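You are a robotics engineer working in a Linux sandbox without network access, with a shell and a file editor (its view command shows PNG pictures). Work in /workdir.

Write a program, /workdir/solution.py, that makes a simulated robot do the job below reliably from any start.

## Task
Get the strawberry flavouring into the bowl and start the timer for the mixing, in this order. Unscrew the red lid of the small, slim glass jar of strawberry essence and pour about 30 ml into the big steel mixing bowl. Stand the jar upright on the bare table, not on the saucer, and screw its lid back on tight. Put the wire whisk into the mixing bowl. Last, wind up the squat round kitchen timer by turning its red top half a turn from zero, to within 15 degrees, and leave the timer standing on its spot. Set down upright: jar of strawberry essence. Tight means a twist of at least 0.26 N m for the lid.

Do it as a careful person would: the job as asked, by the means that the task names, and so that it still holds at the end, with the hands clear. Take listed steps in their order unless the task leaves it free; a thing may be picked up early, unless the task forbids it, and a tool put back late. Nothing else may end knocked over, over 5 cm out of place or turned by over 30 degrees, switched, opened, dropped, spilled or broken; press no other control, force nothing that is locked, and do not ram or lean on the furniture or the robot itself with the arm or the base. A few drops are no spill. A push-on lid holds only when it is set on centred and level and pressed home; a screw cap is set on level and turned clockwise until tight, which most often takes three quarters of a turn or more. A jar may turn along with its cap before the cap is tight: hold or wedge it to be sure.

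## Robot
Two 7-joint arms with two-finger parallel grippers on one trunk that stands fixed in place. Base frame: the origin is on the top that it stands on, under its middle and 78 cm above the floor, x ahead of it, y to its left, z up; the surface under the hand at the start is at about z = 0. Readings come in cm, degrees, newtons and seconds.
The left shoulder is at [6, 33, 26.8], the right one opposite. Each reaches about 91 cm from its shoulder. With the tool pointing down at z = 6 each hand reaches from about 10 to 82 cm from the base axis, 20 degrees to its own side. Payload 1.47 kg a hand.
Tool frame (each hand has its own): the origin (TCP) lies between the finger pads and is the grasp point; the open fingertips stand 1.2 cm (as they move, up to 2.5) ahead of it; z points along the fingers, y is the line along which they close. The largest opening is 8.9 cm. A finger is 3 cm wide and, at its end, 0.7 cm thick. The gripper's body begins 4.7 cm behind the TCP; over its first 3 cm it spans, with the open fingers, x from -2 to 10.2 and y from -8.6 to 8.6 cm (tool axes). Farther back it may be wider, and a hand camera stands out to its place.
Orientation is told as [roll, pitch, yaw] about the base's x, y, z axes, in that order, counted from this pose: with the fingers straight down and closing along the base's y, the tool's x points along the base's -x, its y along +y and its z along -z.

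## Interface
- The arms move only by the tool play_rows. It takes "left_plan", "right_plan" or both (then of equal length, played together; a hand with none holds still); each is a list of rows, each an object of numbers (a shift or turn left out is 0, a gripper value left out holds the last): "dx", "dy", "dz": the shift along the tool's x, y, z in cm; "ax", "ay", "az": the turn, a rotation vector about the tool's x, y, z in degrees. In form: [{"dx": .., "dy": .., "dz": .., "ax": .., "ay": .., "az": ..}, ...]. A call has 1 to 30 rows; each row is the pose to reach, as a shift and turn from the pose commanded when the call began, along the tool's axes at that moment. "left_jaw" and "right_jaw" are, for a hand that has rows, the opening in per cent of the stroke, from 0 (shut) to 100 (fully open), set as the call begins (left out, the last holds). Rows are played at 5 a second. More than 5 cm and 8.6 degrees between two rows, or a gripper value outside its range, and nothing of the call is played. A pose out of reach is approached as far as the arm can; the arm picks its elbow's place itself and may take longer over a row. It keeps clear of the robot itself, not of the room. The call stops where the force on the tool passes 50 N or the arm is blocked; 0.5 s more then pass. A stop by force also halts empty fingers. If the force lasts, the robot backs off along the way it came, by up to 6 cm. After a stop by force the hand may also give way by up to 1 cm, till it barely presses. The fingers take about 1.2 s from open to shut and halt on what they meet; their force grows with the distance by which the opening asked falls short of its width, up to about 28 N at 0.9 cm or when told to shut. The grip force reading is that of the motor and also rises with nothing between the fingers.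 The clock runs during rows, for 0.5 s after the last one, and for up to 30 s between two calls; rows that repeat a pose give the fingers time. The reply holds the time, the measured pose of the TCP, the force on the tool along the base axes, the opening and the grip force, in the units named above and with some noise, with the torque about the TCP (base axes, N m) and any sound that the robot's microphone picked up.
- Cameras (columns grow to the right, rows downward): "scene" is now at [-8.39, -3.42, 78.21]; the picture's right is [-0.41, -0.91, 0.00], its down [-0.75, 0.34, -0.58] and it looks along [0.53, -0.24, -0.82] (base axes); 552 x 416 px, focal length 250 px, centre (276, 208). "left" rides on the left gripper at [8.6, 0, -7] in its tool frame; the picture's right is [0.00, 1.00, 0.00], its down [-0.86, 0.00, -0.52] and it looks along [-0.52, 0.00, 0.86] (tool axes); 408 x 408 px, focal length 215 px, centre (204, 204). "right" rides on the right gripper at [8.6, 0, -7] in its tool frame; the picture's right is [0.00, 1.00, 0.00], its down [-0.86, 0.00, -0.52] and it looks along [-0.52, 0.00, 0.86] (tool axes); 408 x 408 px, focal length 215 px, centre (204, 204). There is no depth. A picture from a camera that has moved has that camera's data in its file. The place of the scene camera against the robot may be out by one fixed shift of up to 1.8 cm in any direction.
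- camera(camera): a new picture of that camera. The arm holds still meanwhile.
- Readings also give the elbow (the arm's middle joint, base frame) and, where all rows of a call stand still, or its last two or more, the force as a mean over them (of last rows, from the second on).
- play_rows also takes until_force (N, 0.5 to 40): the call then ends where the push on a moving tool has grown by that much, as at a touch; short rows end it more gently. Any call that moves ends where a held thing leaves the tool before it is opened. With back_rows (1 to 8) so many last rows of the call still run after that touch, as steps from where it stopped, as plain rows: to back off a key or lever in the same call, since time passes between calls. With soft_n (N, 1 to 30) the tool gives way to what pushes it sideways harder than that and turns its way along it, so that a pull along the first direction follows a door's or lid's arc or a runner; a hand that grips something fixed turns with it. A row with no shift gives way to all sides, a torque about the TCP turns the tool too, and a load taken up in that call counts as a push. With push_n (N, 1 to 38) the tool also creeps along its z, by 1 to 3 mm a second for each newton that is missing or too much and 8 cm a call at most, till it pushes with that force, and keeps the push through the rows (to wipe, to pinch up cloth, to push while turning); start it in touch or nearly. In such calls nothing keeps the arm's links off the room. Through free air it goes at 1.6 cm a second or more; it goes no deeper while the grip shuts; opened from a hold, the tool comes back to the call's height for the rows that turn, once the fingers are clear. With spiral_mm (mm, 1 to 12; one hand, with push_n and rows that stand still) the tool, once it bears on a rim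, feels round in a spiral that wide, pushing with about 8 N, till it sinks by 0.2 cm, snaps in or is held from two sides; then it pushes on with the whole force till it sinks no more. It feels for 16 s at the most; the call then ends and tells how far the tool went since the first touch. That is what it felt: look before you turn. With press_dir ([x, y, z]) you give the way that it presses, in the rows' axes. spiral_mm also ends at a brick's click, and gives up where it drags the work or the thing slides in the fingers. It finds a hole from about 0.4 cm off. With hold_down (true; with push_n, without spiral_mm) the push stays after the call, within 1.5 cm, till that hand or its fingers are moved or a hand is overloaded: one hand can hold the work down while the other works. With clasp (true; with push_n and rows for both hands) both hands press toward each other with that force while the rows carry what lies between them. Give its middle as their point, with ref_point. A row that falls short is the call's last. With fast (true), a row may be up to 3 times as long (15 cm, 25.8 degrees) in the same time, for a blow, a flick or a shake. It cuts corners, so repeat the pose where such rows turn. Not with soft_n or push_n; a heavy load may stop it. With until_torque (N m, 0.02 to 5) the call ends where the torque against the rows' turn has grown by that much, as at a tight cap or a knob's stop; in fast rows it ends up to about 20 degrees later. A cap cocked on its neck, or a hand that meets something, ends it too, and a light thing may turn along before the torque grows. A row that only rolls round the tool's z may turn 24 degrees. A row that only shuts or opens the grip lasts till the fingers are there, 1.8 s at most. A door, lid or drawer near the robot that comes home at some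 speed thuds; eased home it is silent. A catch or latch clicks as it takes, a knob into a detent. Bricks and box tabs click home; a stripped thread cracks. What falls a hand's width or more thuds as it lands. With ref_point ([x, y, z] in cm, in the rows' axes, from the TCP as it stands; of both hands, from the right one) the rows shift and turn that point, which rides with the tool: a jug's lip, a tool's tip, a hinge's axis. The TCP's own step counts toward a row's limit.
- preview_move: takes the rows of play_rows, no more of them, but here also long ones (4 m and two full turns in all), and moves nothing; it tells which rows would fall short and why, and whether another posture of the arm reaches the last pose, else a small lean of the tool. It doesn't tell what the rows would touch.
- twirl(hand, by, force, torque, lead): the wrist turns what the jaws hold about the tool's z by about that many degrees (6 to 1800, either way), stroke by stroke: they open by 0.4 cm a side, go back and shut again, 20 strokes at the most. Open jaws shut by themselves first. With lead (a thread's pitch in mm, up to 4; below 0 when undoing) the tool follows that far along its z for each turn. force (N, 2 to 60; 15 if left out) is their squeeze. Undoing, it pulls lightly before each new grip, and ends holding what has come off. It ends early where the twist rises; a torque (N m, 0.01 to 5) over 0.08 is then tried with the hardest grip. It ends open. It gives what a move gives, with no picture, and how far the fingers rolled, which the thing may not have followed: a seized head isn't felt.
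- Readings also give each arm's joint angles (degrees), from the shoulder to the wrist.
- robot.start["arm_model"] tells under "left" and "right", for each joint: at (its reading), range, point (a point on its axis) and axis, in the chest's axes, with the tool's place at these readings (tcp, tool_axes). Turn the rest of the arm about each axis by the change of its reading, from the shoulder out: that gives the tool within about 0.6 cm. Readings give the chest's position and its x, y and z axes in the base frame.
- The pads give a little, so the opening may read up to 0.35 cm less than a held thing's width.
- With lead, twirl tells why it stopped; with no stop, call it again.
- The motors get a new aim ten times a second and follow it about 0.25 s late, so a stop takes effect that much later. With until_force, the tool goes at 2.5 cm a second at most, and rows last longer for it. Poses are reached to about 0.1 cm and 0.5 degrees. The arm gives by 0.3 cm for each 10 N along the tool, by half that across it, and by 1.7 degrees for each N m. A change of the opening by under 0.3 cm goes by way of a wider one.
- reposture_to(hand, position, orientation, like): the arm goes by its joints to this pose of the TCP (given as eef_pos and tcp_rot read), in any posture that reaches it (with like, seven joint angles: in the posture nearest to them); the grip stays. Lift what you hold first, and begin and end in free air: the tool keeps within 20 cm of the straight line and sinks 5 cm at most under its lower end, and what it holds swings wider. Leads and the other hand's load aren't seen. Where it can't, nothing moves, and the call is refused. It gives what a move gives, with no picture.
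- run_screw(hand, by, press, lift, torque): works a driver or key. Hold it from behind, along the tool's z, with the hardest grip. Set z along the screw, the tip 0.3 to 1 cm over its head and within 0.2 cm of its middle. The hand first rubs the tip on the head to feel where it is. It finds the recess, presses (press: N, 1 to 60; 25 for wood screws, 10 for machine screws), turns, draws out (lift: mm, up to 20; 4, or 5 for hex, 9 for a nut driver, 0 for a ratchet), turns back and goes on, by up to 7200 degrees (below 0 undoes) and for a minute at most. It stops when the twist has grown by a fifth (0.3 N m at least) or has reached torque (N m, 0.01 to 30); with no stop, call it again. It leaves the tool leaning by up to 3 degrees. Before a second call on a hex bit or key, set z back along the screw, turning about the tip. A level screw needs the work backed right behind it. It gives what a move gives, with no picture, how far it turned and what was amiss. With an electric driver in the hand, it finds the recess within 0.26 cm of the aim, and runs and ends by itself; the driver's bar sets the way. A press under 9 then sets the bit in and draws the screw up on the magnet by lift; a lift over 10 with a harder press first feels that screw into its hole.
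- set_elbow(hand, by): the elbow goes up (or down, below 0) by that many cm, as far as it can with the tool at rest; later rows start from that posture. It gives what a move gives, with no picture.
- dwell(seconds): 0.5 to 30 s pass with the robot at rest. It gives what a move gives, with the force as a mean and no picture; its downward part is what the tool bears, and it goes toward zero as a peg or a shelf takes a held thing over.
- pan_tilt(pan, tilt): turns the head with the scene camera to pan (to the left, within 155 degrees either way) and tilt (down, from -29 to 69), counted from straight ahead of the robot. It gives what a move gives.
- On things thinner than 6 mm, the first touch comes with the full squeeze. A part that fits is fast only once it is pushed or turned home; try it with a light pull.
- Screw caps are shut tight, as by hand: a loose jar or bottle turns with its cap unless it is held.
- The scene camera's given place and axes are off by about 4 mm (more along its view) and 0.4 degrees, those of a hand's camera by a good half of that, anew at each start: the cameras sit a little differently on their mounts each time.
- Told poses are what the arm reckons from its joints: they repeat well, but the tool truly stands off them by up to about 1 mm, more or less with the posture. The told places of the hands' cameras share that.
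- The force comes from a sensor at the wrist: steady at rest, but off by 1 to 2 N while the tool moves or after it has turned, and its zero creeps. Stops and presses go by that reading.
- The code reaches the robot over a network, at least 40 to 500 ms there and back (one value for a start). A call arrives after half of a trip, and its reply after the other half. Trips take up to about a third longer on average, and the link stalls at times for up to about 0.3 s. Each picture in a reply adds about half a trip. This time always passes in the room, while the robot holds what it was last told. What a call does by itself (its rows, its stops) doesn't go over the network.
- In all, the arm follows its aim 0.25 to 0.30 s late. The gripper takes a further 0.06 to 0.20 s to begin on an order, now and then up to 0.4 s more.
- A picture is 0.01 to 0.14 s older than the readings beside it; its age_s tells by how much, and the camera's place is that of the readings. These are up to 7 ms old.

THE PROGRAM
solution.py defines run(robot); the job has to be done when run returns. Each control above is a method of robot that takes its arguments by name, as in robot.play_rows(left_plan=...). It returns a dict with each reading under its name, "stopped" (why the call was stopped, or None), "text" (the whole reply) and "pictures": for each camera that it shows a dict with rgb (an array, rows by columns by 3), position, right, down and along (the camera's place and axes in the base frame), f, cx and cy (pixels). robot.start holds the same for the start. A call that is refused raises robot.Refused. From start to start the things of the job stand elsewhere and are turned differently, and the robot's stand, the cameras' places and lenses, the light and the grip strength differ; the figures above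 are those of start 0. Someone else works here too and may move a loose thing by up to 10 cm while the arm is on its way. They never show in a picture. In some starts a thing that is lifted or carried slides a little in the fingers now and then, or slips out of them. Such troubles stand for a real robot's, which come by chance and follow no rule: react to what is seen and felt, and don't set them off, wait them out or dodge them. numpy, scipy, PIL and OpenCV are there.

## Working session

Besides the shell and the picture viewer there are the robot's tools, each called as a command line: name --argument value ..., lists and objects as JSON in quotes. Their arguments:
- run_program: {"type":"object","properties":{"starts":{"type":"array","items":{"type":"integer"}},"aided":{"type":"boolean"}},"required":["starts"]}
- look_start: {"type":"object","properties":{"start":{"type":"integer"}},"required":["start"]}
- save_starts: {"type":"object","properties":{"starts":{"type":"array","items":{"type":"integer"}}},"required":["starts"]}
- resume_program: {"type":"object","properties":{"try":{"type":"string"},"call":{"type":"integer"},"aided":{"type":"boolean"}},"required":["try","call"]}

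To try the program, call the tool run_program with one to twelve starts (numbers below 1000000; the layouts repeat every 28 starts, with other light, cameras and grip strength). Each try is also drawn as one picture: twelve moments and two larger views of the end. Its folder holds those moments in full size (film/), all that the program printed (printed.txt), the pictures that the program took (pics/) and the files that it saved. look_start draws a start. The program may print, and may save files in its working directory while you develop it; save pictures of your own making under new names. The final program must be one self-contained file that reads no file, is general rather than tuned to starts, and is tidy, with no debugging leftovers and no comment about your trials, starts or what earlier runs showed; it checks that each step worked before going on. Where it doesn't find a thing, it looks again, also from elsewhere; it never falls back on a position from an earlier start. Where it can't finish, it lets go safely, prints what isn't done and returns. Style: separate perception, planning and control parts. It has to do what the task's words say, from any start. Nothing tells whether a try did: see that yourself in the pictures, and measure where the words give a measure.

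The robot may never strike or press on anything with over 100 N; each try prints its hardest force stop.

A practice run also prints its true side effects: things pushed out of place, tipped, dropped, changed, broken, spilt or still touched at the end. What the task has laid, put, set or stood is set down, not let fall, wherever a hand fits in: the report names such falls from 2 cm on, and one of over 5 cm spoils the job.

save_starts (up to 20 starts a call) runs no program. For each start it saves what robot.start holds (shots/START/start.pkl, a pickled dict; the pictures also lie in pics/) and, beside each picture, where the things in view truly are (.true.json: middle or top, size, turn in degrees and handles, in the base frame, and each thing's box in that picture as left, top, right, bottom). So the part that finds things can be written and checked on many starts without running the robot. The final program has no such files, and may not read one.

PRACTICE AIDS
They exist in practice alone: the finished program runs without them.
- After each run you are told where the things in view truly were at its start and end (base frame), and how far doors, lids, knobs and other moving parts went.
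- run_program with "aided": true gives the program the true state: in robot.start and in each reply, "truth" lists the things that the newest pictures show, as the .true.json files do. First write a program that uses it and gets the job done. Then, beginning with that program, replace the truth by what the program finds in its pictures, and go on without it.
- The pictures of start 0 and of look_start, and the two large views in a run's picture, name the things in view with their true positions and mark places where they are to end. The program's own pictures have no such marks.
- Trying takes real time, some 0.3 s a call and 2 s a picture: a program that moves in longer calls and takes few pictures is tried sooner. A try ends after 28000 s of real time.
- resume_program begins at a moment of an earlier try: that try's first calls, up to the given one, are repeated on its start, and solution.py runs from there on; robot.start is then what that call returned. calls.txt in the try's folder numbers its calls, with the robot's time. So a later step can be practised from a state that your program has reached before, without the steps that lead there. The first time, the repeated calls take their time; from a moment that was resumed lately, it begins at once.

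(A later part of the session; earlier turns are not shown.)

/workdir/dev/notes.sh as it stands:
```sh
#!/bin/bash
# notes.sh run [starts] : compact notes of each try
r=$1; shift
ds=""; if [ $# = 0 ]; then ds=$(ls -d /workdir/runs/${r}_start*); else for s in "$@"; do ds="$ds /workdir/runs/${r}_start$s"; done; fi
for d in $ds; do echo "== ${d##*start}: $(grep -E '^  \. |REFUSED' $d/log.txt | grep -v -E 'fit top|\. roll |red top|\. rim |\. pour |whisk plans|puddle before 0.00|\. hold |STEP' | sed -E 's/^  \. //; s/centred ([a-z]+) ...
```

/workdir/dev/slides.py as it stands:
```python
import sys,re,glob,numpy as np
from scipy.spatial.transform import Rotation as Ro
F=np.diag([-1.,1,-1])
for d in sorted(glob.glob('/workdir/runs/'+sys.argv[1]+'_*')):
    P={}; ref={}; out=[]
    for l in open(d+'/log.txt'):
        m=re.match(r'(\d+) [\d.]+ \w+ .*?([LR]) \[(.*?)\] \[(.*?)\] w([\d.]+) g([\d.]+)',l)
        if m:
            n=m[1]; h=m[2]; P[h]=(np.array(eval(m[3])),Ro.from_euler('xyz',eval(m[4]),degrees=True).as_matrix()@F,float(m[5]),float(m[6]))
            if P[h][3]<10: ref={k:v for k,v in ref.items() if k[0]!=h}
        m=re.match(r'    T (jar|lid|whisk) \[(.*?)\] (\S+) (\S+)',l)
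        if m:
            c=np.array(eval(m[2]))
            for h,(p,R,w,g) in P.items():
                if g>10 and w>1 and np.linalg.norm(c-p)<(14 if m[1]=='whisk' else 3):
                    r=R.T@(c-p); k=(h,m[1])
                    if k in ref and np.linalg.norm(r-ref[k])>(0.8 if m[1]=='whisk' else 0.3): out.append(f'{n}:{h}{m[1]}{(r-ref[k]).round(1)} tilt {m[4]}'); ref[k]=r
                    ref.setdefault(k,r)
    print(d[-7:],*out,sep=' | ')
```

run_program --starts '[81,87,88,93,94,95,96,97,98,99,73,58]' --aided true

```text
start 81: the program ran to its end; ended at 492 s after 216 calls; force stops 0; side effects: none; picture: runs/018_start81/film.png
truly, at the start (base frame, cm): jar of strawberry essence middle [28.2, -18.0, 5.6], turned -90.0 degrees; steel mixing bowl middle [56.2, -11.4, 6.3], turned 176.0 degrees; work table top [27.0, 25.0, 0.0], turned -90.0 degrees; whisk middle [53.2, 17.2, 2.7], turned 0.0 degrees; dial middle [11.2, -6.0, 4.8], turned to 0.0 degrees (shut 0.0, open 355.0); lid middle [28.2, -18.0, 10.1], turned -90.0 degrees; lid middle [68.7, 23.0, 26.8], turned -90.0 degrees; rose middle [34.8, -36.2, 4.0], turned -90.0 degrees; leafy cutting middle [34.9, -39.3, 4.3], turned -90.0 degrees; small glass middle [35.0, -37.0, 2.3], turned -90.0 degrees; saucer middle [28.2, -18.0, 1.0], turned -90.0 degrees; sunflower oil bottle middle [68.7, 23.0, 13.7], turned -90.0 degrees; sieve middle [34.8, 30.6, 2.7], turned -146.0 degrees
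truly, at the end (base frame, cm): jar of strawberry essence middle [24.3, 0.6, 5.0], turned -89.0 degrees; steel mixing bowl middle [56.2, -11.4, 6.3], turned 176.0 degrees; work table top [27.0, 25.0, 0.0], turned -90.0 degrees; whisk middle [51.0, -10.8, 9.8], turned -2.0 degrees; dial middle [11.1, -6.0, 4.8], turned to 180.6 degrees (shut 0.0, open 355.0); lid middle [24.3, 0.6, 9.5], turned -95.0 degrees; rose middle [34.8, -36.2, 4.0], turned -90.0 degrees; leafy cutting middle [34.9, -39.3, 4.3], turned -90.0 degrees; kitchen timer middle [11.1, -6.0, 1.7], turned 26.0 degrees; small glass middle [35.0, -37.0, 2.3], turned -90.0 degrees; saucer middle [28.2, -18.0, 1.0], turned -90.0 degrees
truly, parts that move: dial turns from 0 (shut) to 355 (open) degrees: 0 at the start, 0 to 181.5 on the way, 180.6 at the end

start 87: the program ran to its end; ended at 388 s after 210 calls; force stops 0; side effects: none; picture: runs/018_start87/film.png
truly, at the start (base frame, cm): jar of strawberry essence middle [33.3, -18.0, 5.6], turned -90.0 degrees; steel mixing bowl middle [63.1, -18.3, 6.3], turned 1.0 degrees; work table top [32.0, 25.0, 0.0], turned -90.0 degrees; whisk middle [58.3, 17.2, 2.7], turned 0.0 degrees; dial middle [18.1, -3.9, 4.8], turned to 0.0 degrees (shut 0.0, open 355.0); lid middle [33.3, -18.0, 10.1], turned -90.0 degrees; rose middle [39.8, -36.2, 4.0], turned -90.0 degrees; leafy cutting middle [39.9, -39.3, 4.3], turned -90.0 degrees; small glass middle [40.0, -37.0, 2.3], turned -90.0 degrees; saucer middle [33.3, -18.0, 1.0], turned -90.0 degrees; lid middle [73.8, 23.0, 26.8], turned -90.0 degrees
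truly, at the end (base frame, cm): jar of strawberry essence middle [31.9, -2.5, 5.0], turned -86.0 degrees; steel mixing bowl middle [63.1, -18.3, 6.3], turned 1.0 degrees; whisk middle [57.8, -17.4, 9.8], turned -14.0 degrees; dial middle [18.2, -3.9, 4.8], turned to 180.4 degrees (shut 0.0, open 355.0); lid middle [31.9, -2.5, 9.5], turned -141.0 degrees; rose middle [39.8, -36.2, 4.0], turned -90.0 degrees; leafy cutting middle [39.9, -39.3, 4.3], turned -90.0 degrees; kitchen timer middle [18.2, -3.9, 1.7], turned 179.0 degrees; small glass middle [40.0, -37.0, 2.3], turned -90.0 degrees; saucer middle [33.3, -18.0, 1.0], turned -90.0 degrees
truly, parts that move: dial turns from 0 (shut) to 355 (open) degrees: 0 at the start, 0 to 181.9 on the way, 180.4 at the end

start 88: the program ran to its end; ended at 426 s after 223 calls; force stops 0; side effects: none; picture: runs/018_start88/film.png
truly, at the start (base frame, cm): jar of strawberry essence middle [35.0, -26.6, 5.6], turned -90.0 degrees; steel mixing bowl middle [64.3, -19.0, 6.3], turned -4.0 degrees; work table top [37.0, 20.0, 0.0], turned -90.0 degrees; whisk middle [60.0, 8.6, 2.7], turned 0.0 degrees; dial middle [13.7, -4.1, 4.8], turned to 0.0 degrees (shut 0.0, open 355.0); lid middle [35.0, -26.6, 10.1], turned -90.0 degrees; sieve middle [41.6, 22.0, 2.7], turned -146.0 degrees; glass plate middle [46.2, 23.8, 1.1], turned -90.0 degrees; saucer middle [35.0, -26.6, 1.0], turned -90.0 degrees; kitchen timer middle [13.7, -4.1, 1.7], turned 178.0 degrees; rose middle [44.8, -41.2, 4.0], turned -90.0 degrees; leafy cutting middle [44.9, -44.3, 4.3], turned -90.0 degrees; sunflower oil bottle middle [75.5, 14.4, 13.7], turned -90.0 degrees
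truly, at the end (base frame, cm): jar of strawberry essence middle [27.7, -7.1, 5.0], turned -89.0 degrees; steel mixing bowl middle [64.3, -19.0, 6.3], turned -4.0 degrees; whisk middle [58.9, -18.7, 9.8], turned -14.0 degrees; dial middle [13.8, -4.2, 4.8], turned to 178.9 degrees (shut 0.0, open 355.0); lid middle [27.7, -7.1, 9.5], turned -147.0 degrees; kitchen timer middle [13.8, -4.2, 1.7], turned 176.0 degrees; rose middle [44.8, -41.2, 4.0], turned -90.0 degrees; leafy cutting middle [44.9, -44.3, 4.3], turned -90.0 degrees; small glass middle [45.0, -42.0, 2.3], turned -90.0 degrees; saucer middle [35.0, -26.6, 1.0], turned -90.0 degrees
truly, parts that move: dial turns from 0 (shut) to 355 (open) degrees: 0 at the start, 0 to 179.4 on the way, 178.9 at the end

start 93: the program ran to its end; ended at 527 s after 235 calls; force stops 0; side effects: none; picture: runs/018_start93/film.png
truly, at the start (base frame, cm): jar of strawberry essence middle [27.6, -23.0, 5.6], turned -90.0 degrees; steel mixing bowl middle [53.5, -18.5, 6.3], turned -176.0 degrees; work table top [27.0, 20.0, 0.0], turned -90.0 degrees; whisk middle [52.6, 12.2, 2.7], turned 0.0 degrees; dial middle [10.1, -17.2, 4.8], turned to 0.0 degrees (shut 0.0, open 355.0); rose middle [34.8, -41.2, 4.0], turned -90.0 degrees; lid middle [27.6, -23.0, 10.1], turned -90.0 degrees; leafy cutting middle [34.9, -44.3, 4.3], turned -90.0 degrees; small glass middle [35.0, -42.0, 2.3], turned -90.0 degrees; lid middle [68.1, 18.0, 26.8], turned -90.0 degrees; saucer middle [27.6, -23.0, 1.0], turned -90.0 degrees; sieve middle [34.3, 25.6, 2.7], turned -146.0 degrees; glass plate middle [38.9, 27.4, 1.1], turned -90.0 degrees
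truly, at the end (base frame, cm): jar of strawberry essence middle [24.6, -7.0, 5.0], turned -85.0 degrees; steel mixing bowl middle [53.5, -18.5, 6.3], turned -176.0 degrees; work table top [27.0, 20.0, 0.0], turned -90.0 degrees; whisk middle [48.3, -17.2, 9.8], turned -8.0 degrees; dial middle [10.2, -17.2, 4.8], turned to 179.1 degrees (shut 0.0, open 355.0); lid middle [24.6, -7.0, 9.5], turned -149.0 degrees; kitchen timer middle [10.2, -17.2, 1.7], turned 8.0 degrees; rose middle [34.8, -41.2, 4.0], turned -90.0 degrees; leafy cutting middle [34.9, -44.3, 4.3], turned -90.0 degrees; small glass middle [35.0, -42.0, 2.3], turned -90.0 degrees; saucer middle [27.6, -23.0, 1.0], turned -90.0 degrees
truly, parts that move: dial turns from 0 (shut) to 355 (open) degrees: 0 at the start, 0 to 179.8 on the way, 179.1 at the end

start 94: the program ran to its end; ended at 431 s after 203 calls; force stops 0; side effects: none; picture: runs/018_start94/film.png
truly, at the start (base frame, cm): jar of strawberry essence middle [35.0, -22.5, 5.6], turned -90.0 degrees; steel mixing bowl middle [59.0, -14.5, 6.3], turned -90.0 degrees; work table top [37.0, 25.0, 0.0], turned -90.0 degrees; whisk middle [60.0, 12.7, 2.7], turned 0.0 degrees; dial middle [35.6, -2.8, 4.8], turned to 0.0 degrees (shut 0.0, open 355.0); lid middle [75.5, 18.5, 26.8], turned -90.0 degrees; lid middle [35.0, -22.5, 10.1], turned -90.0 degrees; kitchen timer middle [35.6, -2.8, 1.7], turned 11.0 degrees; sieve middle [41.6, 26.0, 2.7], turned -146.0 degrees; sunflower oil bottle middle [75.5, 18.5, 13.7], turned -90.0 degrees; glass plate middle [46.2, 27.8, 1.1], turned -90.0 degrees; rose middle [44.8, -36.2, 4.0], turned -90.0 degrees; saucer middle [35.0, -22.5, 1.0], turned -90.0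 degrees; dish of oil middle [72.0, 5.5, 2.3], turned -90.0 degrees; leafy cutting middle [44.9, -39.3, 4.3], turned -90.0 degrees
truly, at the end (base frame, cm): jar of strawberry essence middle [13.7, 0.5, 5.0], turned -86.0 degrees; steel mixing bowl middle [59.0, -14.5, 6.3], turned -90.0 degrees; work table top [37.0, 25.0, 0.0], turned -90.0 degrees; whisk middle [54.0, -16.3, 9.8], turned 18.0 degrees; dial middle [35.7, -2.9, 4.8], turned to 182.0 degrees (shut 0.0, open 355.0); kitchen timer middle [35.7, -2.9, 1.7], turned 11.0 degrees; lid middle [13.7, 0.5, 9.5], turned -142.0 degrees; sieve middle [41.6, 26.0, 2.7], turned -146.0 degrees; glass plate middle [46.2, 27.8, 1.1], turned -90.0 degrees; saucer middle [35.0, -22.5, 1.0], turned -90.0 degrees; spoon middle [45.0, 52.0, 0.9], turned 6.0 degrees; lid middle [75.5, 18.5, 26.8], turned -90.0 degrees; egg middle [27.5, 59.1, 3.1], turned -87.0 degrees; lid middle [74.0, 38.5, 9.5], turned -85.0 degrees; measuring cup middle [26.9, 64.2, 2.9], turned 106.0 degrees; teaspoon middle [48.0, 59.0, 0.7], turned -6.0 degrees
truly, parts that move: dial turns from 0 (shut) to 355 (open) degrees: 0 at the start, 0 to 182.5 on the way, 182 at the end

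start 95: the program ran to its end; ended at 393 s after 212 calls; force stops 0; side effects: none; picture: runs/018_start95/film.png
truly, at the start (base frame, cm): jar of strawberry essence middle [25.6, -23.0, 5.6], turned -90.0 degrees; steel mixing bowl middle [58.6, -21.4, 6.3], turned -76.0 degrees; work table top [32.0, 20.0, 0.0], turned -90.0 degrees; whisk middle [50.5, 12.2, 2.7], turned 0.0 degrees; dial middle [21.7, 0.7, 4.8], turned to 0.0 degrees (shut 0.0, open 355.0); lid middle [66.1, 18.0, 26.8], turned -90.0 degrees; lid middle [25.6, -23.0, 10.1], turned -90.0 degrees; kitchen timer middle [21.7, 0.7, 1.7], turned -111.0 degrees; sunflower oil bottle middle [66.1, 18.0, 13.7], turned -90.0 degrees; sieve middle [32.2, 25.6, 2.7], turned -146.0 degrees; dish of oil middle [62.6, 5.0, 2.3], turned -90.0 degrees; glass plate middle [36.8, 27.4, 1.1], turned -90.0 degrees; rose middle [39.8, -41.2, 4.0], turned -90.0 degrees; saucer middle [25.6, -23.0, 1.0], turned -90.0 degrees; leafy cutting middle [39.9, -44.3, 4.3], turned -90.0 degrees
truly, at the end (base frame, cm): jar of strawberry essence middle [34.9, -14.8, 5.0], turned -96.0 degrees; steel mixing bowl middle [58.7, -21.4, 6.3], turned -76.0 degrees; work table top [32.0, 20.0, 0.0], turned -90.0 degrees; whisk middle [53.6, -20.1, 9.8], turned -14.0 degrees; dial middle [21.6, 0.7, 4.8], turned to 182.2 degrees (shut 0.0, open 355.0); lid middle [34.9, -14.8, 9.5], turned -79.0 degrees; kitchen timer middle [21.6, 0.7, 1.7], turned -111.0 degrees; lid middle [66.1, 18.0, 26.8], turned -90.0 degrees; sieve middle [32.2, 25.6, 2.7], turned -146.0 degrees; lid middle [64.6, 38.0, 9.5], turned -85.0 degrees; glass plate middle [36.8, 27.4, 1.1], turned -90.0 degrees; lid middle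 [67.1, 30.0, 9.5], turned -100.0 degrees; spoon middle [35.6, 51.5, 0.9], turned 6.0 degrees; pastry brush middle [55.6, 42.0, 0.6], turned -90.0 degrees; saucer middle [25.6, -23.0, 1.0], turned -90.0 degrees; baking powder jar middle [64.6, 38.0, 5.0], turned -85.0 degrees
truly, parts that move: dial turns from 0 (shut) to 355 (open) degrees: 0 at the start, 0 to 182.9 on the way, 182.2 at the end

start 96: the program ran to its end; ended at 519 s after 242 calls; force stops 0; side effects: none; picture: runs/018_start96/film.png
truly, at the start (base frame, cm): jar of strawberry essence middle [30.0, -27.4, 5.6], turned -90.0 degrees; steel mixing bowl middle [54.1, -21.6, 6.3], turned -87.0 degrees; work table top [32.0, 20.0, 0.0], turned -90.0 degrees; whisk middle [55.0, 7.8, 2.7], turned 0.0 degrees; dial middle [24.3, -9.4, 4.8], turned to 0.0 degrees (shut 0.0, open 355.0); lid middle [30.0, -27.4, 10.1], turned -90.0 degrees; lid middle [70.5, 13.6, 26.8], turned -90.0 degrees; rose middle [39.8, -41.2, 4.0], turned -90.0 degrees; sieve middle [36.6, 21.1, 2.7], turned -146.0 degrees; kitchen timer middle [24.3, -9.4, 1.7], turned 53.0 degrees; saucer middle [30.0, -27.4, 1.0], turned -90.0 degrees; leafy cutting middle [39.9, -44.3, 4.3], turned -90.0 degrees; sunflower oil bottle middle [70.5, 13.6, 13.7], turned -90.0 degrees
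truly, at the end (base frame, cm): jar of strawberry essence middle [27.7, 2.0, 5.0], turned -90.0 degrees; steel mixing bowl middle [54.1, -21.6, 6.3], turned -87.0 degrees; work table top [32.0, 20.0, 0.0], turned -90.0 degrees; whisk middle [49.0, -19.9, 9.8], turned -12.0 degrees; dial middle [24.3, -9.6, 4.8], turned to 179.3 degrees (shut 0.0, open 355.0); lid middle [27.7, 2.0, 9.5], turned -139.0 degrees; rose middle [39.8, -41.2, 4.0], turned -90.0 degrees; kitchen timer middle [24.3, -9.6, 1.7], turned 50.0 degrees; leafy cutting middle [39.9, -44.3, 4.3], turned -90.0 degrees; small glass middle [40.0, -42.0, 2.3], turned -90.0 degrees; saucer middle [30.0, -27.4, 1.0], turned -90.0 degrees
truly, parts that move: dial turns from 0 (shut) to 355 (open) degrees: 0 at the start, 0 to 180 on the way, 179.3 at the end

start 97: the program ran to its end; ended at 384 s after 206 calls; force stops 0; side effects: none; picture: runs/018_start97/film.png
truly, at the start (base frame, cm): jar of strawberry essence middle [38.5, -23.0, 5.6], turned -90.0 degrees; steel mixing bowl middle [68.0, -21.2, 6.3], turned 0.0 degrees; work table top [37.0, 20.0, 0.0], turned -90.0 degrees; whisk middle [63.4, 12.2, 2.7], turned 0.0 degrees; dial middle [26.4, -0.4, 4.8], turned to 0.0 degrees (shut 0.0, open 355.0); lid middle [38.5, -23.0, 10.1], turned -90.0 degrees; kitchen timer middle [26.4, -0.4, 1.7], turned -94.0 degrees; sieve middle [45.1, 25.6, 2.7], turned -146.0 degrees; lid middle [79.0, 18.0, 26.8], turned -90.0 degrees; saucer middle [38.5, -23.0, 1.0], turned -90.0 degrees; rose middle [44.8, -41.2, 4.0], turned -90.0 degrees
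truly, at the end (base frame, cm): jar of strawberry essence middle [50.0, -11.4, 5.0], turned -91.0 degrees; steel mixing bowl middle [68.0, -21.2, 6.3], turned 0.0 degrees; work table top [37.0, 20.0, 0.0], turned -90.0 degrees; whisk middle [62.9, -22.5, 9.8], turned 10.0 degrees; dial middle [26.4, -0.5, 4.8], turned to 181.5 degrees (shut 0.0, open 355.0); kitchen timer middle [26.4, -0.5, 1.7], turned -95.0 degrees; lid middle [50.0, -11.4, 9.5], turned -78.0 degrees; sieve middle [45.1, 25.6, 2.7], turned -146.0 degrees; glass plate middle [49.7, 27.4, 1.1], turned -90.0 degrees; spoon middle [48.5, 51.5, 0.9], turned 6.0 degrees; saucer middle [38.5, -23.0, 1.0], turned -90.0 degrees; lid middle [79.0, 18.0, 26.8], turned -90.0 degrees
truly, parts that move: dial turns from 0 (shut) to 355 (open) degrees: 0 at the start, 0 to 182.6 on the way, 181.5 at the end

start 98: the program ran to its end; ended at 482 s after 238 calls; force stops 0; side effects: none; picture: runs/018_start98/film.png
truly, at the start (base frame, cm): jar of strawberry essence middle [30.0, -25.9, 5.6], turned -90.0 degrees; steel mixing bowl middle [54.0, -17.9, 6.3], turned -90.0 degrees; work table top [32.0, 20.0, 0.0], turned -90.0 degrees; whisk middle [55.0, 9.3, 2.7], turned 0.0 degrees; dial middle [35.4, -6.0, 4.8], turned to 0.0 degrees (shut 0.0, open 355.0); lid middle [30.0, -25.9, 10.1], turned -90.0 degrees; rose middle [39.8, -41.2, 4.0], turned -90.0 degrees; leafy cutting middle [39.9, -44.3, 4.3], turned -90.0 degrees; lid middle [70.5, 15.1, 26.8], turned -90.0 degrees; saucer middle [30.0, -25.9, 1.0], turned -90.0 degrees; small glass middle [40.0, -42.0, 2.3], turned -90.0 degrees; kitchen timer middle [35.4, -6.0, 1.7], turned -162.0 degrees; sieve middle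 [36.6, 22.7, 2.7], turned -146.0 degrees; glass plate middle [41.2, 24.5, 1.1], turned -90.0 degrees; sunflower oil bottle middle [70.5, 15.1, 13.7], turned -90.0 degrees
truly, at the end (base frame, cm): jar of strawberry essence middle [13.9, -2.5, 5.0], turned -86.0 degrees; steel mixing bowl middle [54.0, -17.9, 6.3], turned -90.0 degrees; work table top [32.0, 20.0, 0.0], turned -90.0 degrees; whisk middle [47.8, 11.9, 2.7], turned 1.0 degrees; dial middle [35.4, -6.0, 4.8], turned to 0.0 degrees (shut 0.0, open 355.0); rose middle [39.8, -41.2, 4.0], turned -90.0 degrees; leafy cutting middle [39.9, -44.3, 4.3], turned -90.0 degrees; small glass middle [40.0, -42.0, 2.3], turned -90.0 degrees; sieve middle [36.6, 22.7, 2.7], turned -146.0 degrees; glass plate middle [41.2, 24.5, 1.1], turned -90.0 degrees; spoon middle [40.0, 48.6, 0.9], turned 6.0 degrees; lid middle [70.5, 15.1, 26.8], turned -90.0 degrees; saucer middle [30.0, -25.9, 1.0], turned -90.0 degrees; lid middle [69.0, 35.1, 9.5], turned -85.0 degrees; pastry brush middle [60.0, 39.1, 0.6], turned -90.0 degrees; lid middle [71.5, 27.1, 9.5], turned -100.0 degrees
truly, parts that move: dial turns from 0 (shut) to 355 (open) degrees: 0 at the start, 0 to 0 on the way, 0 at the end
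Stopped: 5 attempts with the whisk did not work out. Not done: put the whisk into the bowl; wind the timer.

start 99: the program ran to its end; ended at 404 s after 223 calls; force stops 0; side effects: none; picture: runs/018_start99/film.png
truly, at the start (base frame, cm): jar of strawberry essence middle [30.0, -27.6, 5.6], turned -90.0 degrees; steel mixing bowl middle [55.4, -21.4, 6.3], turned -173.0 degrees; work table top [32.0, 20.0, 0.0], turned -90.0 degrees; whisk middle [55.0, 7.7, 2.7], turned 0.0 degrees; dial middle [21.1, -6.2, 4.8], turned to 0.0 degrees (shut 0.0, open 355.0); lid middle [30.0, -27.6, 10.1], turned -90.0 degrees; rose middle [39.8, -41.2, 4.0], turned -90.0 degrees; leafy cutting middle [39.9, -44.3, 4.3], turned -90.0 degrees; saucer middle [30.0, -27.6, 1.0], turned -90.0 degrees; small glass middle [40.0, -42.0, 2.3], turned -90.0 degrees; lid middle [70.5, 13.4, 26.8], turned -90.0 degrees; kitchen timer middle [21.1, -6.2, 1.7], turned -17.0 degrees
truly, at the end (base frame, cm): jar of strawberry essence middle [33.5, -14.5, 5.0], turned -91.0 degrees; steel mixing bowl middle [55.4, -21.4, 6.3], turned -173.0 degrees; work table top [32.0, 20.0, 0.0], turned -90.0 degrees; whisk middle [49.9, -21.8, 9.8], turned 13.0 degrees; dial middle [21.2, -6.4, 4.8], turned to 182.3 degrees (shut 0.0, open 355.0); lid middle [33.5, -14.5, 9.5], turned -39.0 degrees; rose middle [39.8, -41.2, 4.0], turned -90.0 degrees; kitchen timer middle [21.2, -6.4, 1.7], turned -17.0 degrees; leafy cutting middle [39.9, -44.3, 4.3], turned -90.0 degrees; small glass middle [40.0, -42.0, 2.3], turned -90.0 degrees; saucer middle [30.0, -27.6, 1.0], turned -90.0 degrees
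truly, parts that move: dial turns from 0 (shut) to 355 (open) degrees: 0 at the start, 0 to 183 on the way, 182.3 at the end

start 73: the program ran to its end; ended at 374 s after 208 calls; force stops 0; side effects: none; picture: runs/018_start73/film.png
truly, at the start (base frame, cm): jar of strawberry essence middle [27.3, -23.0, 5.6], turned -90.0 degrees; steel mixing bowl middle [63.5, -17.7, 6.3], turned 101.0 degrees; work table top [32.0, 20.0, 0.0], turned -90.0 degrees; whisk middle [52.3, 12.2, 2.7], turned 0.0 degrees; dial middle [26.9, -3.5, 4.8], turned to 0.0 degrees (shut 0.0, open 355.0); lid middle [27.3, -23.0, 10.1], turned -90.0 degrees; rose middle [39.8, -41.2, 4.0], turned -90.0 degrees; leafy cutting middle [39.9, -44.3, 4.3], turned -90.0 degrees; lid middle [67.8, 18.0, 26.8], turned -90.0 degrees; small glass middle [40.0, -42.0, 2.3], turned -90.0 degrees; saucer middle [27.3, -23.0, 1.0], turned -90.0 degrees; kitchen timer middle [26.9, -3.5, 1.7], turned -172.0 degrees; sunflower oil bottle middle [67.8, 18.0, 13.7], turned -90.0 degrees; sieve middle [34.0, 25.6, 2.7], turned -146.0 degrees
truly, at the end (base frame, cm): jar of strawberry essence middle [38.0, -16.0, 5.0], turned -92.0 degrees; steel mixing bowl middle [63.5, -17.7, 6.3], turned 101.0 degrees; work table top [32.0, 20.0, 0.0], turned -90.0 degrees; whisk middle [58.2, -17.0, 9.8], turned -12.0 degrees; dial middle [26.8, -3.5, 4.8], turned to 182.3 degrees (shut 0.0, open 355.0); lid middle [38.0, -16.0, 9.5], turned -79.0 degrees; kitchen timer middle [26.8, -3.5, 1.7], turned -172.0 degrees; lid middle [67.8, 18.0, 26.8], turned -90.0 degrees; sieve middle [34.0, 25.6, 2.7], turned -146.0 degrees; glass plate middle [38.6, 27.4, 1.1], turned -90.0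 degrees; lid middle [66.3, 38.0, 9.5], turned -85.0 degrees; saucer middle [27.3, -23.0, 1.0], turned -90.0 degrees; spoon middle [37.3, 51.5, 0.9], turned 6.0 degrees; lid middle [68.8, 30.0, 9.5], turned -100.0 degrees; pastry brush middle [57.3, 42.0, 0.6], turned -90.0 degrees; baking powder jar middle [66.3, 38.0, 5.0], turned -85.0 degrees
truly, parts that move: dial turns from 0 (shut) to 355 (open) degrees: 0 at the start, 0 to 182.8 on the way, 182.3 at the end

start 58: the program ran to its end; ended at 379 s after 214 calls; force stops 0; side effects: none; picture: runs/018_start58/film.png
truly, at the start (base frame, cm): jar of strawberry essence middle [32.7, -23.0, 5.6], turned -90.0 degrees; steel mixing bowl middle [56.7, -15.0, 6.3], turned -90.0 degrees; work table top [32.0, 20.0, 0.0], turned -90.0 degrees; whisk middle [57.6, 12.2, 2.7], turned 0.0 degrees; dial middle [29.1, -8.0, 4.8], turned to 0.0 degrees (shut 0.0, open 355.0); lid middle [32.7, -23.0, 10.1], turned -90.0 degrees; rose middle [39.8, -41.2, 4.0], turned -90.0 degrees; lid middle [73.2, 18.0, 26.8], turned -90.0 degrees; saucer middle [32.7, -23.0, 1.0], turned -90.0 degrees; leafy cutting middle [39.9, -44.3, 4.3], turned -90.0 degrees; kitchen timer middle [29.1, -8.0, 1.7], turned 120.0 degrees; small glass middle [40.0, -42.0, 2.3], turned -90.0 degrees
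truly, at the end (base frame, cm): jar of strawberry essence middle [14.1, 0.5, 5.0], turned -89.0 degrees; steel mixing bowl middle [56.7, -15.0, 6.3], turned -90.0 degrees; work table top [32.0, 20.0, 0.0], turned -90.0 degrees; whisk middle [53.2, 14.9, 2.7], turned 1.0 degrees; dial middle [29.1, -8.0, 4.8], turned to 0.0 degrees (shut 0.0, open 355.0); rose middle [39.8, -41.2, 4.0], turned -90.0 degrees; leafy cutting middle [39.9, -44.3, 4.3], turned -90.0 degrees; sieve middle [39.5, 25.7, 2.7], turned -147.0 degrees; small glass middle [40.0, -42.0, 2.3], turned -90.0 degrees; glass plate middle [44.0, 27.3, 1.1], turned -91.0 degrees; saucer middle [32.7, -23.0, 1.0], turned -90.0 degrees; lid middle [73.2, 18.0, 26.8], turned -90.0 degrees; spoon middle [42.7, 51.5, 0.9], turned 6.0 degrees; lid middle [71.7, 38.0, 9.5], turned -85.0 degrees; egg middle [25.2, 58.6, 3.1], turned -87.0 degrees; teaspoon middle [45.7, 58.5, 0.7], turned -6.0 degrees
truly, parts that move: dial turns from 0 (shut) to 355 (open) degrees: 0 at the start, 0 to 0 on the way, 0 at the end
Stopped: 5 attempts with the whisk did not work out. Not done: put the whisk into the bowl; wind the timer.
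```

```bash
cd /workdir; for s in 98 58; do echo == $s; sed -n '/STEP put the whisk/,$p' runs/018_start$s/log.txt | grep -v -E "    T (bowl|jar|dial|timer|saucer|lid)| rim |red top|\. roll|whisk plans" | sed -E 's/ M\[.*//' | cut -c1-125 | head -48; done
```

```text
== 98
  . STEP put the whisk into the bowl
  . whisk plan right 75 17.31
191 391.5 play  L [17.55,-1.21,34.04] [-0.4,77.8,19.6] w7.21 g0.1 F[0.1,0.1,0.1]
192 395.7 repo  L [39.77,36.67,37.16] [-0.4,-0.3,179.4] w7.21 g0.1 F[-2.6,1.3,0.0]
193 398.8 repo  R [45.26,7.95,34.08] [-0.1,15.0,-177.9] w5.21 g0.0 F[-1.3,-0.7,-0.9]
194 401.4 play {'right_jaw': 100.0} R [45.31,8.16,20.88] [-0.1,15.0,-177.9] w8.88 g0.0 F[-1.7,-0.8,-0.9]
195 pic right
  . whisk fit [47.94  8.93  1.4 ] 0 0.46
196 404.6 play {'right_jaw': 100.0} R [45.75,9.11,10.92] [-0.1,15.0,-177.9] w8.88 g0.1 F[-1.3,-1.0,-0.8]
    T whisk [48.7, 11.6, 2.7] 1.0 0
197 pic right
    T whisk [47.8, 11.9, 2.7] 1.0 0
  . whisk fit [39.05 11.52  1.4 ] 184 0.34
  . whisk plan left 55 -71.61
198 408.4 play  R [45.76,9.16,20.96] [-0.1,15.0,-177.9] w8.88 g0.1 F[-1.1,-1.0,-0.9]
199 410.0 play  R [45.72,9.14,33.85] [0.2,14.9,-178.2] w8.88 g0.1 F[-1.1,-0.6,-1.5]
200 412.2 repo  R [39.72,-36.81,37.19] [0.5,0.0,-179.0] w8.88 g0.1 F[-1.3,-1.1,-0.6]
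201 416.9 repo  L [42.21,11.76,33.99] [0.1,35.0,3.2] w7.16 g0.1 F[-1.0,-0.1,0.1]
202 418.7 play {'left_jaw': 100.0} L [42.17,11.8,21.0] [-0.1,35.1,3.0] w8.88 g0.0 F[-1.4,-0.2,0.2]
203 pic left
  . whisk fit [40.84 11.43  1.4 ] 0 0.39
  . whisk plan right 75 17.31
204 422.5 play  L [42.17,11.84,33.97] [-0.1,34.9,3.0] w8.88 g0.1 F[-1.2,-0.4,-0.2]
205 427.2 repo  L [39.78,36.74,37.15] [-0.6,-0.1,179.1] w8.88 g0.1 F[-2.8,1.2,0.3]
206 429.4 repo  R [38.59,11.73,33.93] [0.3,14.9,-179.9] w8.88 g0.0 F[-1.9,-1.0,-0.9]
207 431.2 play {'right_jaw': 100.0} R [38.78,11.37,21.05] [0.0,15.0,179.8] w8.88 g0.1 F[-1.5,-1.0,-0.9]
208 pic right
  . whisk fit [40.74 11.53  1.4 ] 0 0.53
209 434.6 play {'right_jaw': 100.0} R [38.68,11.42,11.09] [-0.3,15.1,179.8] w8.88 g0.0 F[-1.4,-1.6,-1.1]
210 pic right
  . whisk fit [40.64 11.53  1.4 ] 0 0.48
211 437.5 play {'right_jaw': 56.31} R [38.5,11.33,6.12] [-0.2,15.1,-179.2] w5.0 g0.1 F[-1.7,-1.2,-1.0]
212 439.8 play {'until_force': 6} R [38.57,11.3,3.71] [-0.2,15.1,-179.3] w5.0 g0.1 F[0.3,-0.9,1.8]
    STOP stopped in row 7 (right hand): the force on the tool changed by as much as was asked; the commanded pose now lies on
213 440.8 play {'right_jaw': 56.31} R [38.56,11.33,3.71] [-0.2,15.1,-179.3] w5.0 g0.1 F[0.77,-1.26,1.67]
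214 442.8 play  R [38.51,11.32,20.98] [-0.2,15.0,-179.2] w5.0 g0.1 F[0.3,-0.1,0.0]
  . whisk plan right 75 17.31
215 444.9 play  R [38.5,11.28,33.9] [-0.2,15.0,-179.2] w5.0 g0.0 F[0.2,0.1,-0.2]
216 446.0 repo  R [38.35,11.41,34.03] [-0.2,15.0,-179.2] w5.0 g0.0 F[0.3,0.2,-0.3]
217 447.8 play {'right_jaw': 100.0} R [38.44,11.33,20.99] [0.0,14.9,-178.8] w8.88 g0.0 F[0.0,0.7,-0.1]
218 pic right
  . whisk fit [40.85 11.43  1.4 ] 0 0.52
219 451.2 play {'right_jaw': 100.0} R [38.56,11.46,10.99] [0.0,14.9,-179.8] w8.88 g0.1 F[0.2,0.2,0.2]
220 pic right
  . whisk fit [40.65 11.33  1.4 ] 0 0.49
221 454.1 play {'right_jaw': 56.31} R [38.37,11.27,5.99] [0.2,14.9,-178.8] w5.0 g0.1 F[-0.2,0.6,0.2]
222 456.3 play {'until_force': 6} R [38.44,11.29,3.73] [0.0,14.9,-178.8] w5.0 g0.1 F[-1.1,-1.4,2.3]
    STOP stopped in row 7 (right hand): the force on the tool changed by as much as was asked; the commanded pose now lies on
== 58
  . STEP put the whisk into the bowl
  . whisk plan right 65 19.24
163 302.7 play  L [17.56,1.83,34.08] [-1.0,77.6,18.9] w7.18 g0.1 F[0.0,-0.1,0.0]
164 306.8 repo  L [39.73,36.73,37.15] [-0.5,0.0,179.3] w7.18 g0.0 F[0.7,0.4,0.4]
165 309.7 repo  R [47.71,11.72,34.07] [-0.1,24.9,-176.1] w5.21 g0.1 F[-0.8,0.2,0.2]
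166 312.1 play {'right_jaw': 100.0} R [47.76,11.95,20.96] [-0.1,24.9,-176.1] w8.89 g0.1 F[-0.5,0.0,0.2]
167 pic right
  . whisk fit [50.18 12.02  1.4 ] 0 0.35
168 314.9 play {'right_jaw': 100.0} R [47.7,12.05,10.9] [0.0,25.0,178.9] w8.89 g0.0 F[-0.9,0.0,0.3]
    T whisk [53.2, 14.9, 2.7] 1.0 0
169 pic right
  . whisk fit [45.97 14.72  1.4 ] 0 0.36
  . whisk plan right 65 19.24
170 318.3 play  R [47.66,12.06,20.86] [0.0,24.9,178.9] w8.89 g0.1 F[-0.6,-0.2,0.2]
171 319.7 play  R [47.34,11.61,33.9] [0.0,24.9,178.9] w8.89 g0.0 F[-0.8,0.2,-0.2]
172 320.6 repo  R [42.82,14.14,34.05] [-0.1,25.0,178.2] w8.89 g0.0 F[-0.8,0.3,0.4]
173 322.2 play {'right_jaw': 100.0} R [43.18,14.86,20.97] [0.1,25.1,178.0] w8.89 g0.0 F[-1.0,0.2,0.2]
174 pic right
  . whisk fit [45.87 14.53  1.4 ] 0 0.37
175 325.1 play {'right_jaw': 100.0} R [43.28,14.57,10.95] [0.2,25.1,-179.2] w8.89 g0.1 F[-0.9,0.2,0.1]
176 pic right
  . whisk fit [45.97 14.43  1.4 ] 0 0.35
177 327.6 play {'right_jaw': 56.31} R [43.2,14.35,5.98] [0.3,24.9,176.9] w5.02 g0.1 F[-1.1,0.0,0.3]
178 329.3 play {'until_force': 6} R [43.24,14.49,4.83] [-0.1,25.0,176.6] w5.02 g0.4 F[0.5,0.4,1.5]
    STOP stopped in row 6 (right hand): the force on the tool changed by as much as was asked; the commanded pose now lies on
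179 330.1 play {'right_jaw': 56.31} R [43.16,14.41,4.81] [-0.1,25.0,176.6] w5.02 g0.6 F[0.73,0.67,2.04]
180 331.9 play  R [43.17,14.36,20.84] [0.1,25.0,176.8] w5.02 g0.0 F[0.1,0.4,0.1]
  . whisk plan right 65 19.24
181 333.8 play  R [42.81,13.8,33.9] [0.1,25.0,176.8] w5.02 g0.1 F[-0.2,0.2,-0.4]
182 334.6 repo  R [42.87,13.96,34.03] [0.1,25.0,176.8] w5.02 g0.1 F[-0.1,0.1,-0.3]
183 336.2 play {'right_jaw': 100.0} R [43.22,14.29,20.95] [0.2,25.0,177.3] w8.89 g0.1 F[0.1,0.1,-0.1]
184 pic right
  . whisk fit [46.06 14.64  1.4 ] 0 0.35
185 339.0 play {'right_jaw': 100.0} R [43.31,14.55,11.01] [-0.2,25.2,-178.8] w8.89 g0.0 F[0.0,0.0,-0.2]
186 pic right
  . whisk fit [45.88 14.02  1.4 ] 352 0.35
187 341.4 play {'right_jaw': 56.31} R [43.25,14.44,5.96] [0.1,25.0,176.2] w5.02 g0.0 F[0.1,0.1,-0.2]
188 343.1 play {'until_force': 6} R [43.32,14.52,4.82] [-0.4,24.9,176.0] w5.02 g0.2 F[-0.9,-0.2,1.9]
    STOP stopped in row 6 (right hand): the force on the tool changed by as much as was asked; the commanded pose now lies on
189 343.9 play {'right_jaw': 56.31} R [43.31,14.5,4.8] [-0.5,25.0,175.9] w5.05 g0.7 F[0.35,0.46,2.1]
190 345.7 play  R [43.14,14.47,20.88] [-0.3,24.9,176.1] w5.02 g0.0 F[0.1,0.0,-0.2]
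  . whisk plan right 65 19.24
191 347.6 play  R [42.8,13.89,33.86] [-0.2,24.9,176.1] w5.02 g0.0 F[-0.1,-0.1,-0.1]
192 348.4 repo  R [42.88,13.74,34.01] [-0.3,25.0,176.0] w5.02 g0.0 F[-0.2,0.2,0.1]
193 350.1 play {'right_jaw': 100.0} R [43.14,14.36,20.99] [0.3,24.8,176.1] w8.89 g0.0 F[-0.3,0.0,0.3]
194 pic right
  . whisk fit [45.86 14.    1.4 ] 352 0.37
195 352.7 play {'right_jaw': 100.0} R [43.24,14.36,11.01] [0.2,24.8,175.0] w8.89 g0.1 F[-0.3,0.2,0.1]
```

```bash
cd /workdir; dev/notes.sh 018 | sed -E 's/screw [0-9.]+ False;//g; s/pull [0-9]+ /p/g; s/c-(jar|lid|timer);res //g; s/wound [0-9.]+;//g' | cut -c1-520; python dev/slides.py 018 | grep '|' | cut -c1-200
```

```text
== 58: whisk [49.98 12.01 1.4 ] 8 1.50;0.07;0.03;p-6.24;p-0.86;lid on 0 0;puddle 1;stood [-0.03 0. -0.01];neck 0.89;0.08;seat [-0.02 0.04 0. ];lid on 0.89 0.84;0.06;screw 252.09 True;tight 0.48;whisk plan right 65 19.24;whisk fit [50.18 12.02 1.4 ] 0 0.35;whisk fit [45.97 14.72 1.4 ] 0 0.36;whisk plan right 65 19.24;whisk fit [45.87 14.53 1.4 ] 0 0.37;whisk fit [45.97 14.43 1.4 ] 0 0.35;whisk plan right 65 19.24;whisk fit [46.06 14.64 1.4 ] 0 0.35;whisk fit [45.88 14.02 1.4 ] 352 0.35;whisk plan right 65 19.24;whis
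== 73: whisk [44.9 12.25 1.4 ] 0 1.42;0.26;0.15;p-4.81;p-0.64;lid on 0.11 0.01;puddle 0.97;stood [0.05 -0.01 0.07];neck 0.89;0.31;seat [0.05 0.04 0. ];lid on 0.85 0.89;0.26;screw 248.38 True;tight 0.43;whisk plan right 65 -10.63;whisk fit [45.21 11.2 1.4 ] 352 0.40;whisk fit [44.93 11.81 1.4 ] 0 0.43;whisk down True [-0.07 0.05 -0.66];in bowl 0.28;0.41;
== 81: whisk [45.43 16.67 1.4 ] 8 1.50;0.10;0.17;p-5.15;p-4.70;p-0.88;lid on 0.04 0;puddle 1;stood [0.06 -0.07 0.01];neck 0.88;0.08;seat [-0.1 -0.03 -0.04];lid on 0.79 0.85;0.18;screw 250.90 True;tight 0.43;whisk plan right 65 -1.14;whisk fit [45.85 16.71 1.4 ] 0 0.42;whisk fit [45.75 16.61 1.4 ] 0 0.42;whisk down True [0.15 -0.03 -0.5 ];in bowl 0.35;0.14;
== 87: whisk [51.2 16.45 1.4 ] 0 1.50;0.06;0.03;p-6.02;p-0.10;lid on 0.22 0;puddle 0.96;stood [0.01 -0.01 0.02];neck 0.87;0.04;seat [-0.1 0.03 -0.03];lid on 0.36 0.70;0.08;screw 253.33 True;tight 0.44;whisk plan right 47 -12.24;whisk fit [51.4 16.64 1.4 ] 0 0.41;whisk fit [51.23 15.95 1.4 ] 352 0.40;whisk down True [0.04 -0.03 1.19];in bowl 0.45;0.09;
== 88: whisk [51.9 8.4 1.4] 0 1.50;0.16;0.15;p-5.59;p-0.60;lid on 0 0;puddle 1;stood [0.05 0.02 0.04];neck 0.86;0.29;seat [-0.12 -0.07 1.05];spiral [0.26 -0.05 -0.12];lid on 0.85 0.84;0.20;screw 250.94 True;tight 0.46;whisk plan right 65 -11.47;whisk fit [52.5 8. 1.4] 0 0.38;whisk fit [52.39 8. 1.4 ] 0 0.41;whisk down True [-0.01 0.18 0.11];in bowl 0.29;0.28;
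== 93: whisk [45.03 12.02 1.4 ] 8 1.47;0.04;0.02;p-6.26;p-0.42;lid on 0.02 0;puddle 1;stood [0.03 -0.01 0.07];neck 0.88;0.05;seat [-0.04 -0.01 0.06];lid on 0.89 0.90;0.01;screw 250.63 True;tight 0.44;whisk plan right 75 -7.57;whisk fit [45.25 12.03 1.4 ] 0 0.39;whisk fit [38.65 11.53 1.4 ] 8 0.24;whisk plan right 75 -7.57;whisk fit [36.44 11.64 1.4 ] 0 0.42;whisk fit [36.64 11.74 1.4 ] 0 0.44;whisk down True [-0.03 -0.05 -0.2 ];in bowl 0.33;0.16;
== 94: whisk [52.25 12.6 1.4 ] 0 1.43;0.08;0.03;p-7.34;p-0.56;lid on 0.02 0;puddle 1;stood [0.01 -0.03 0.72];neck 0.78;0.11;seat [-0.06 -0.06 -0.06];lid on 0.46 0.70;0.15;screw 250.29 True;tight 0.46;whisk plan right 65 19.08;whisk fit [52.65 12.4 1.4 ] 0 0.51;whisk fit [52.65 12.4 1.4 ] 0 0.53;whisk down True [-0.09 -0.08 -0.49];in bowl 0.43;0.14;
== 95: whisk [42.45 11.9 1.4 ] 0 1.50;0.22;0.10;p-4.10;p0.03;lid on 0.04 0.04;neck 0.69;puddle 0.99;stood [-0.01 0.03 2.64];neck 0.61;0.26;seat [0.07 -0.13 -0.05];lid on 0.89 0.90;0.21;screw 249.49 True;tight 0.45;whisk plan right 75 -12.44;whisk fit [43.25 11.68 1.4 ] 0 0.47;whisk fit [43.05 11.68 1.4 ] 0 0.41;whisk down True [-0.2 0.09 -0.22];in bowl 0.33;0.37;
== 96: whisk [47. 7.35 1.4 ] 0 1.50;0.04;0.06;0.05;p-8.27;p-0.09;lid on 0.12 0;puddle 1;stood [0.05 0.01 -0.03];neck 0.92;0.03;seat [0.05 0.07 -0.01];lid on 0.86 0.77;0.07;screw 250.46 True;tight 0.46;whisk plan right 75 -11.25;whisk fit [47.98 7.54 1.4 ] 0 0.39;whisk fit [47.97 7.21 1.4 ] 352 0.40;whisk down True [0.08 -0.01 -0.89];in bowl 0.22;0.23;
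== 97: whisk [55.75 11.55 1.4 ] 0 1.45;0.04;0.02;p-5.77;p-0.19;lid on 0.09 0;puddle 0.96;stood [-0.03 -0.04 0.03];neck 0.83;0.02;seat [0.13 -0.04 1.16];spiral [-0.06 -0.05 -0.01];lid on 0.72 0.78;0.08;screw 249.85 True;tight 0.43;whisk plan right 55 10.41;whisk fit [56.36 11.56 1.4 ] 0 0.37;whisk fit [56.35 11.56 1.4 ] 0 0.42;whisk down True [0.05 0.08 -0.86];in bowl 0.44;0.13;
== 98: whisk [47.5 9.54 1.4 ] 8 1.47;0.14;LOST the right hand lost what it held;0.14;0.14;p-7.79;p-2.05;lid on 0 0;puddle 1;stood [0.04 -0.04 0.65];neck 0.87;0.25;seat [-0. 0.04 1.14];spiral [-0.1 -0.1 -0.02];lid on 0.91 0.90;0.22;screw 252.21 True;tight 0.47;whisk plan right 75 17.31;whisk fit [47.94 8.93 1.4 ] 0 0.46;whisk fit [39.05 11.52 1.4 ] 184 0.34;whisk plan left 55 -71.61;whisk fit [40.84 11.43 1.4 ] 0 0.39;whisk plan right 75 17.31;whisk fit [40.74 11.53 1.4 ] 0 0.53;whisk fit [40.64 11.53 1.4 ] 0 0.48;w
== 99: whisk [47.14 7.01 1.4 ] 8 1.48;0.07;0.01;p-6.05;p-6.04;p-0.16;lid on 0.15 0;puddle 0.99;stood [0.02 0.01 -0.01];neck 0.84;0.11;seat [0. -0.05 0.05];lid on 0.81 0.79;0.09;screw 251.55 True;tight 0.43;whisk plan right 75 13.98;whisk fit [47.54 7.01 1.4 ] 0 0.46;whisk fit [47.54 7.1 1.4 ] 0 0.46;whisk down True [0.03 0.04 -0.16];in bowl 0.28;0.15;
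start87 | 178:Rwhisk[-0.9  0.5  1.1] tilt 10
start88 | 75:Rlid[ 0.   0.  -0.4] tilt 0 | 118:Ljar[-0.1 -0.2 -0.2] tilt 0 | 119:Ljar[0.1 0.2 0.2] tilt 0
start94 | 85:Ljar[-0.5 -0.   0. ] tilt 2
start95 | 91:Ljar[-2.2 -0.1  0.6] tilt 0 | 92:Ljar[-0.5  0.  -0. ] tilt 3
start98 | 114:Ljar[-0.5 -0.  -0.1] tilt 1
```

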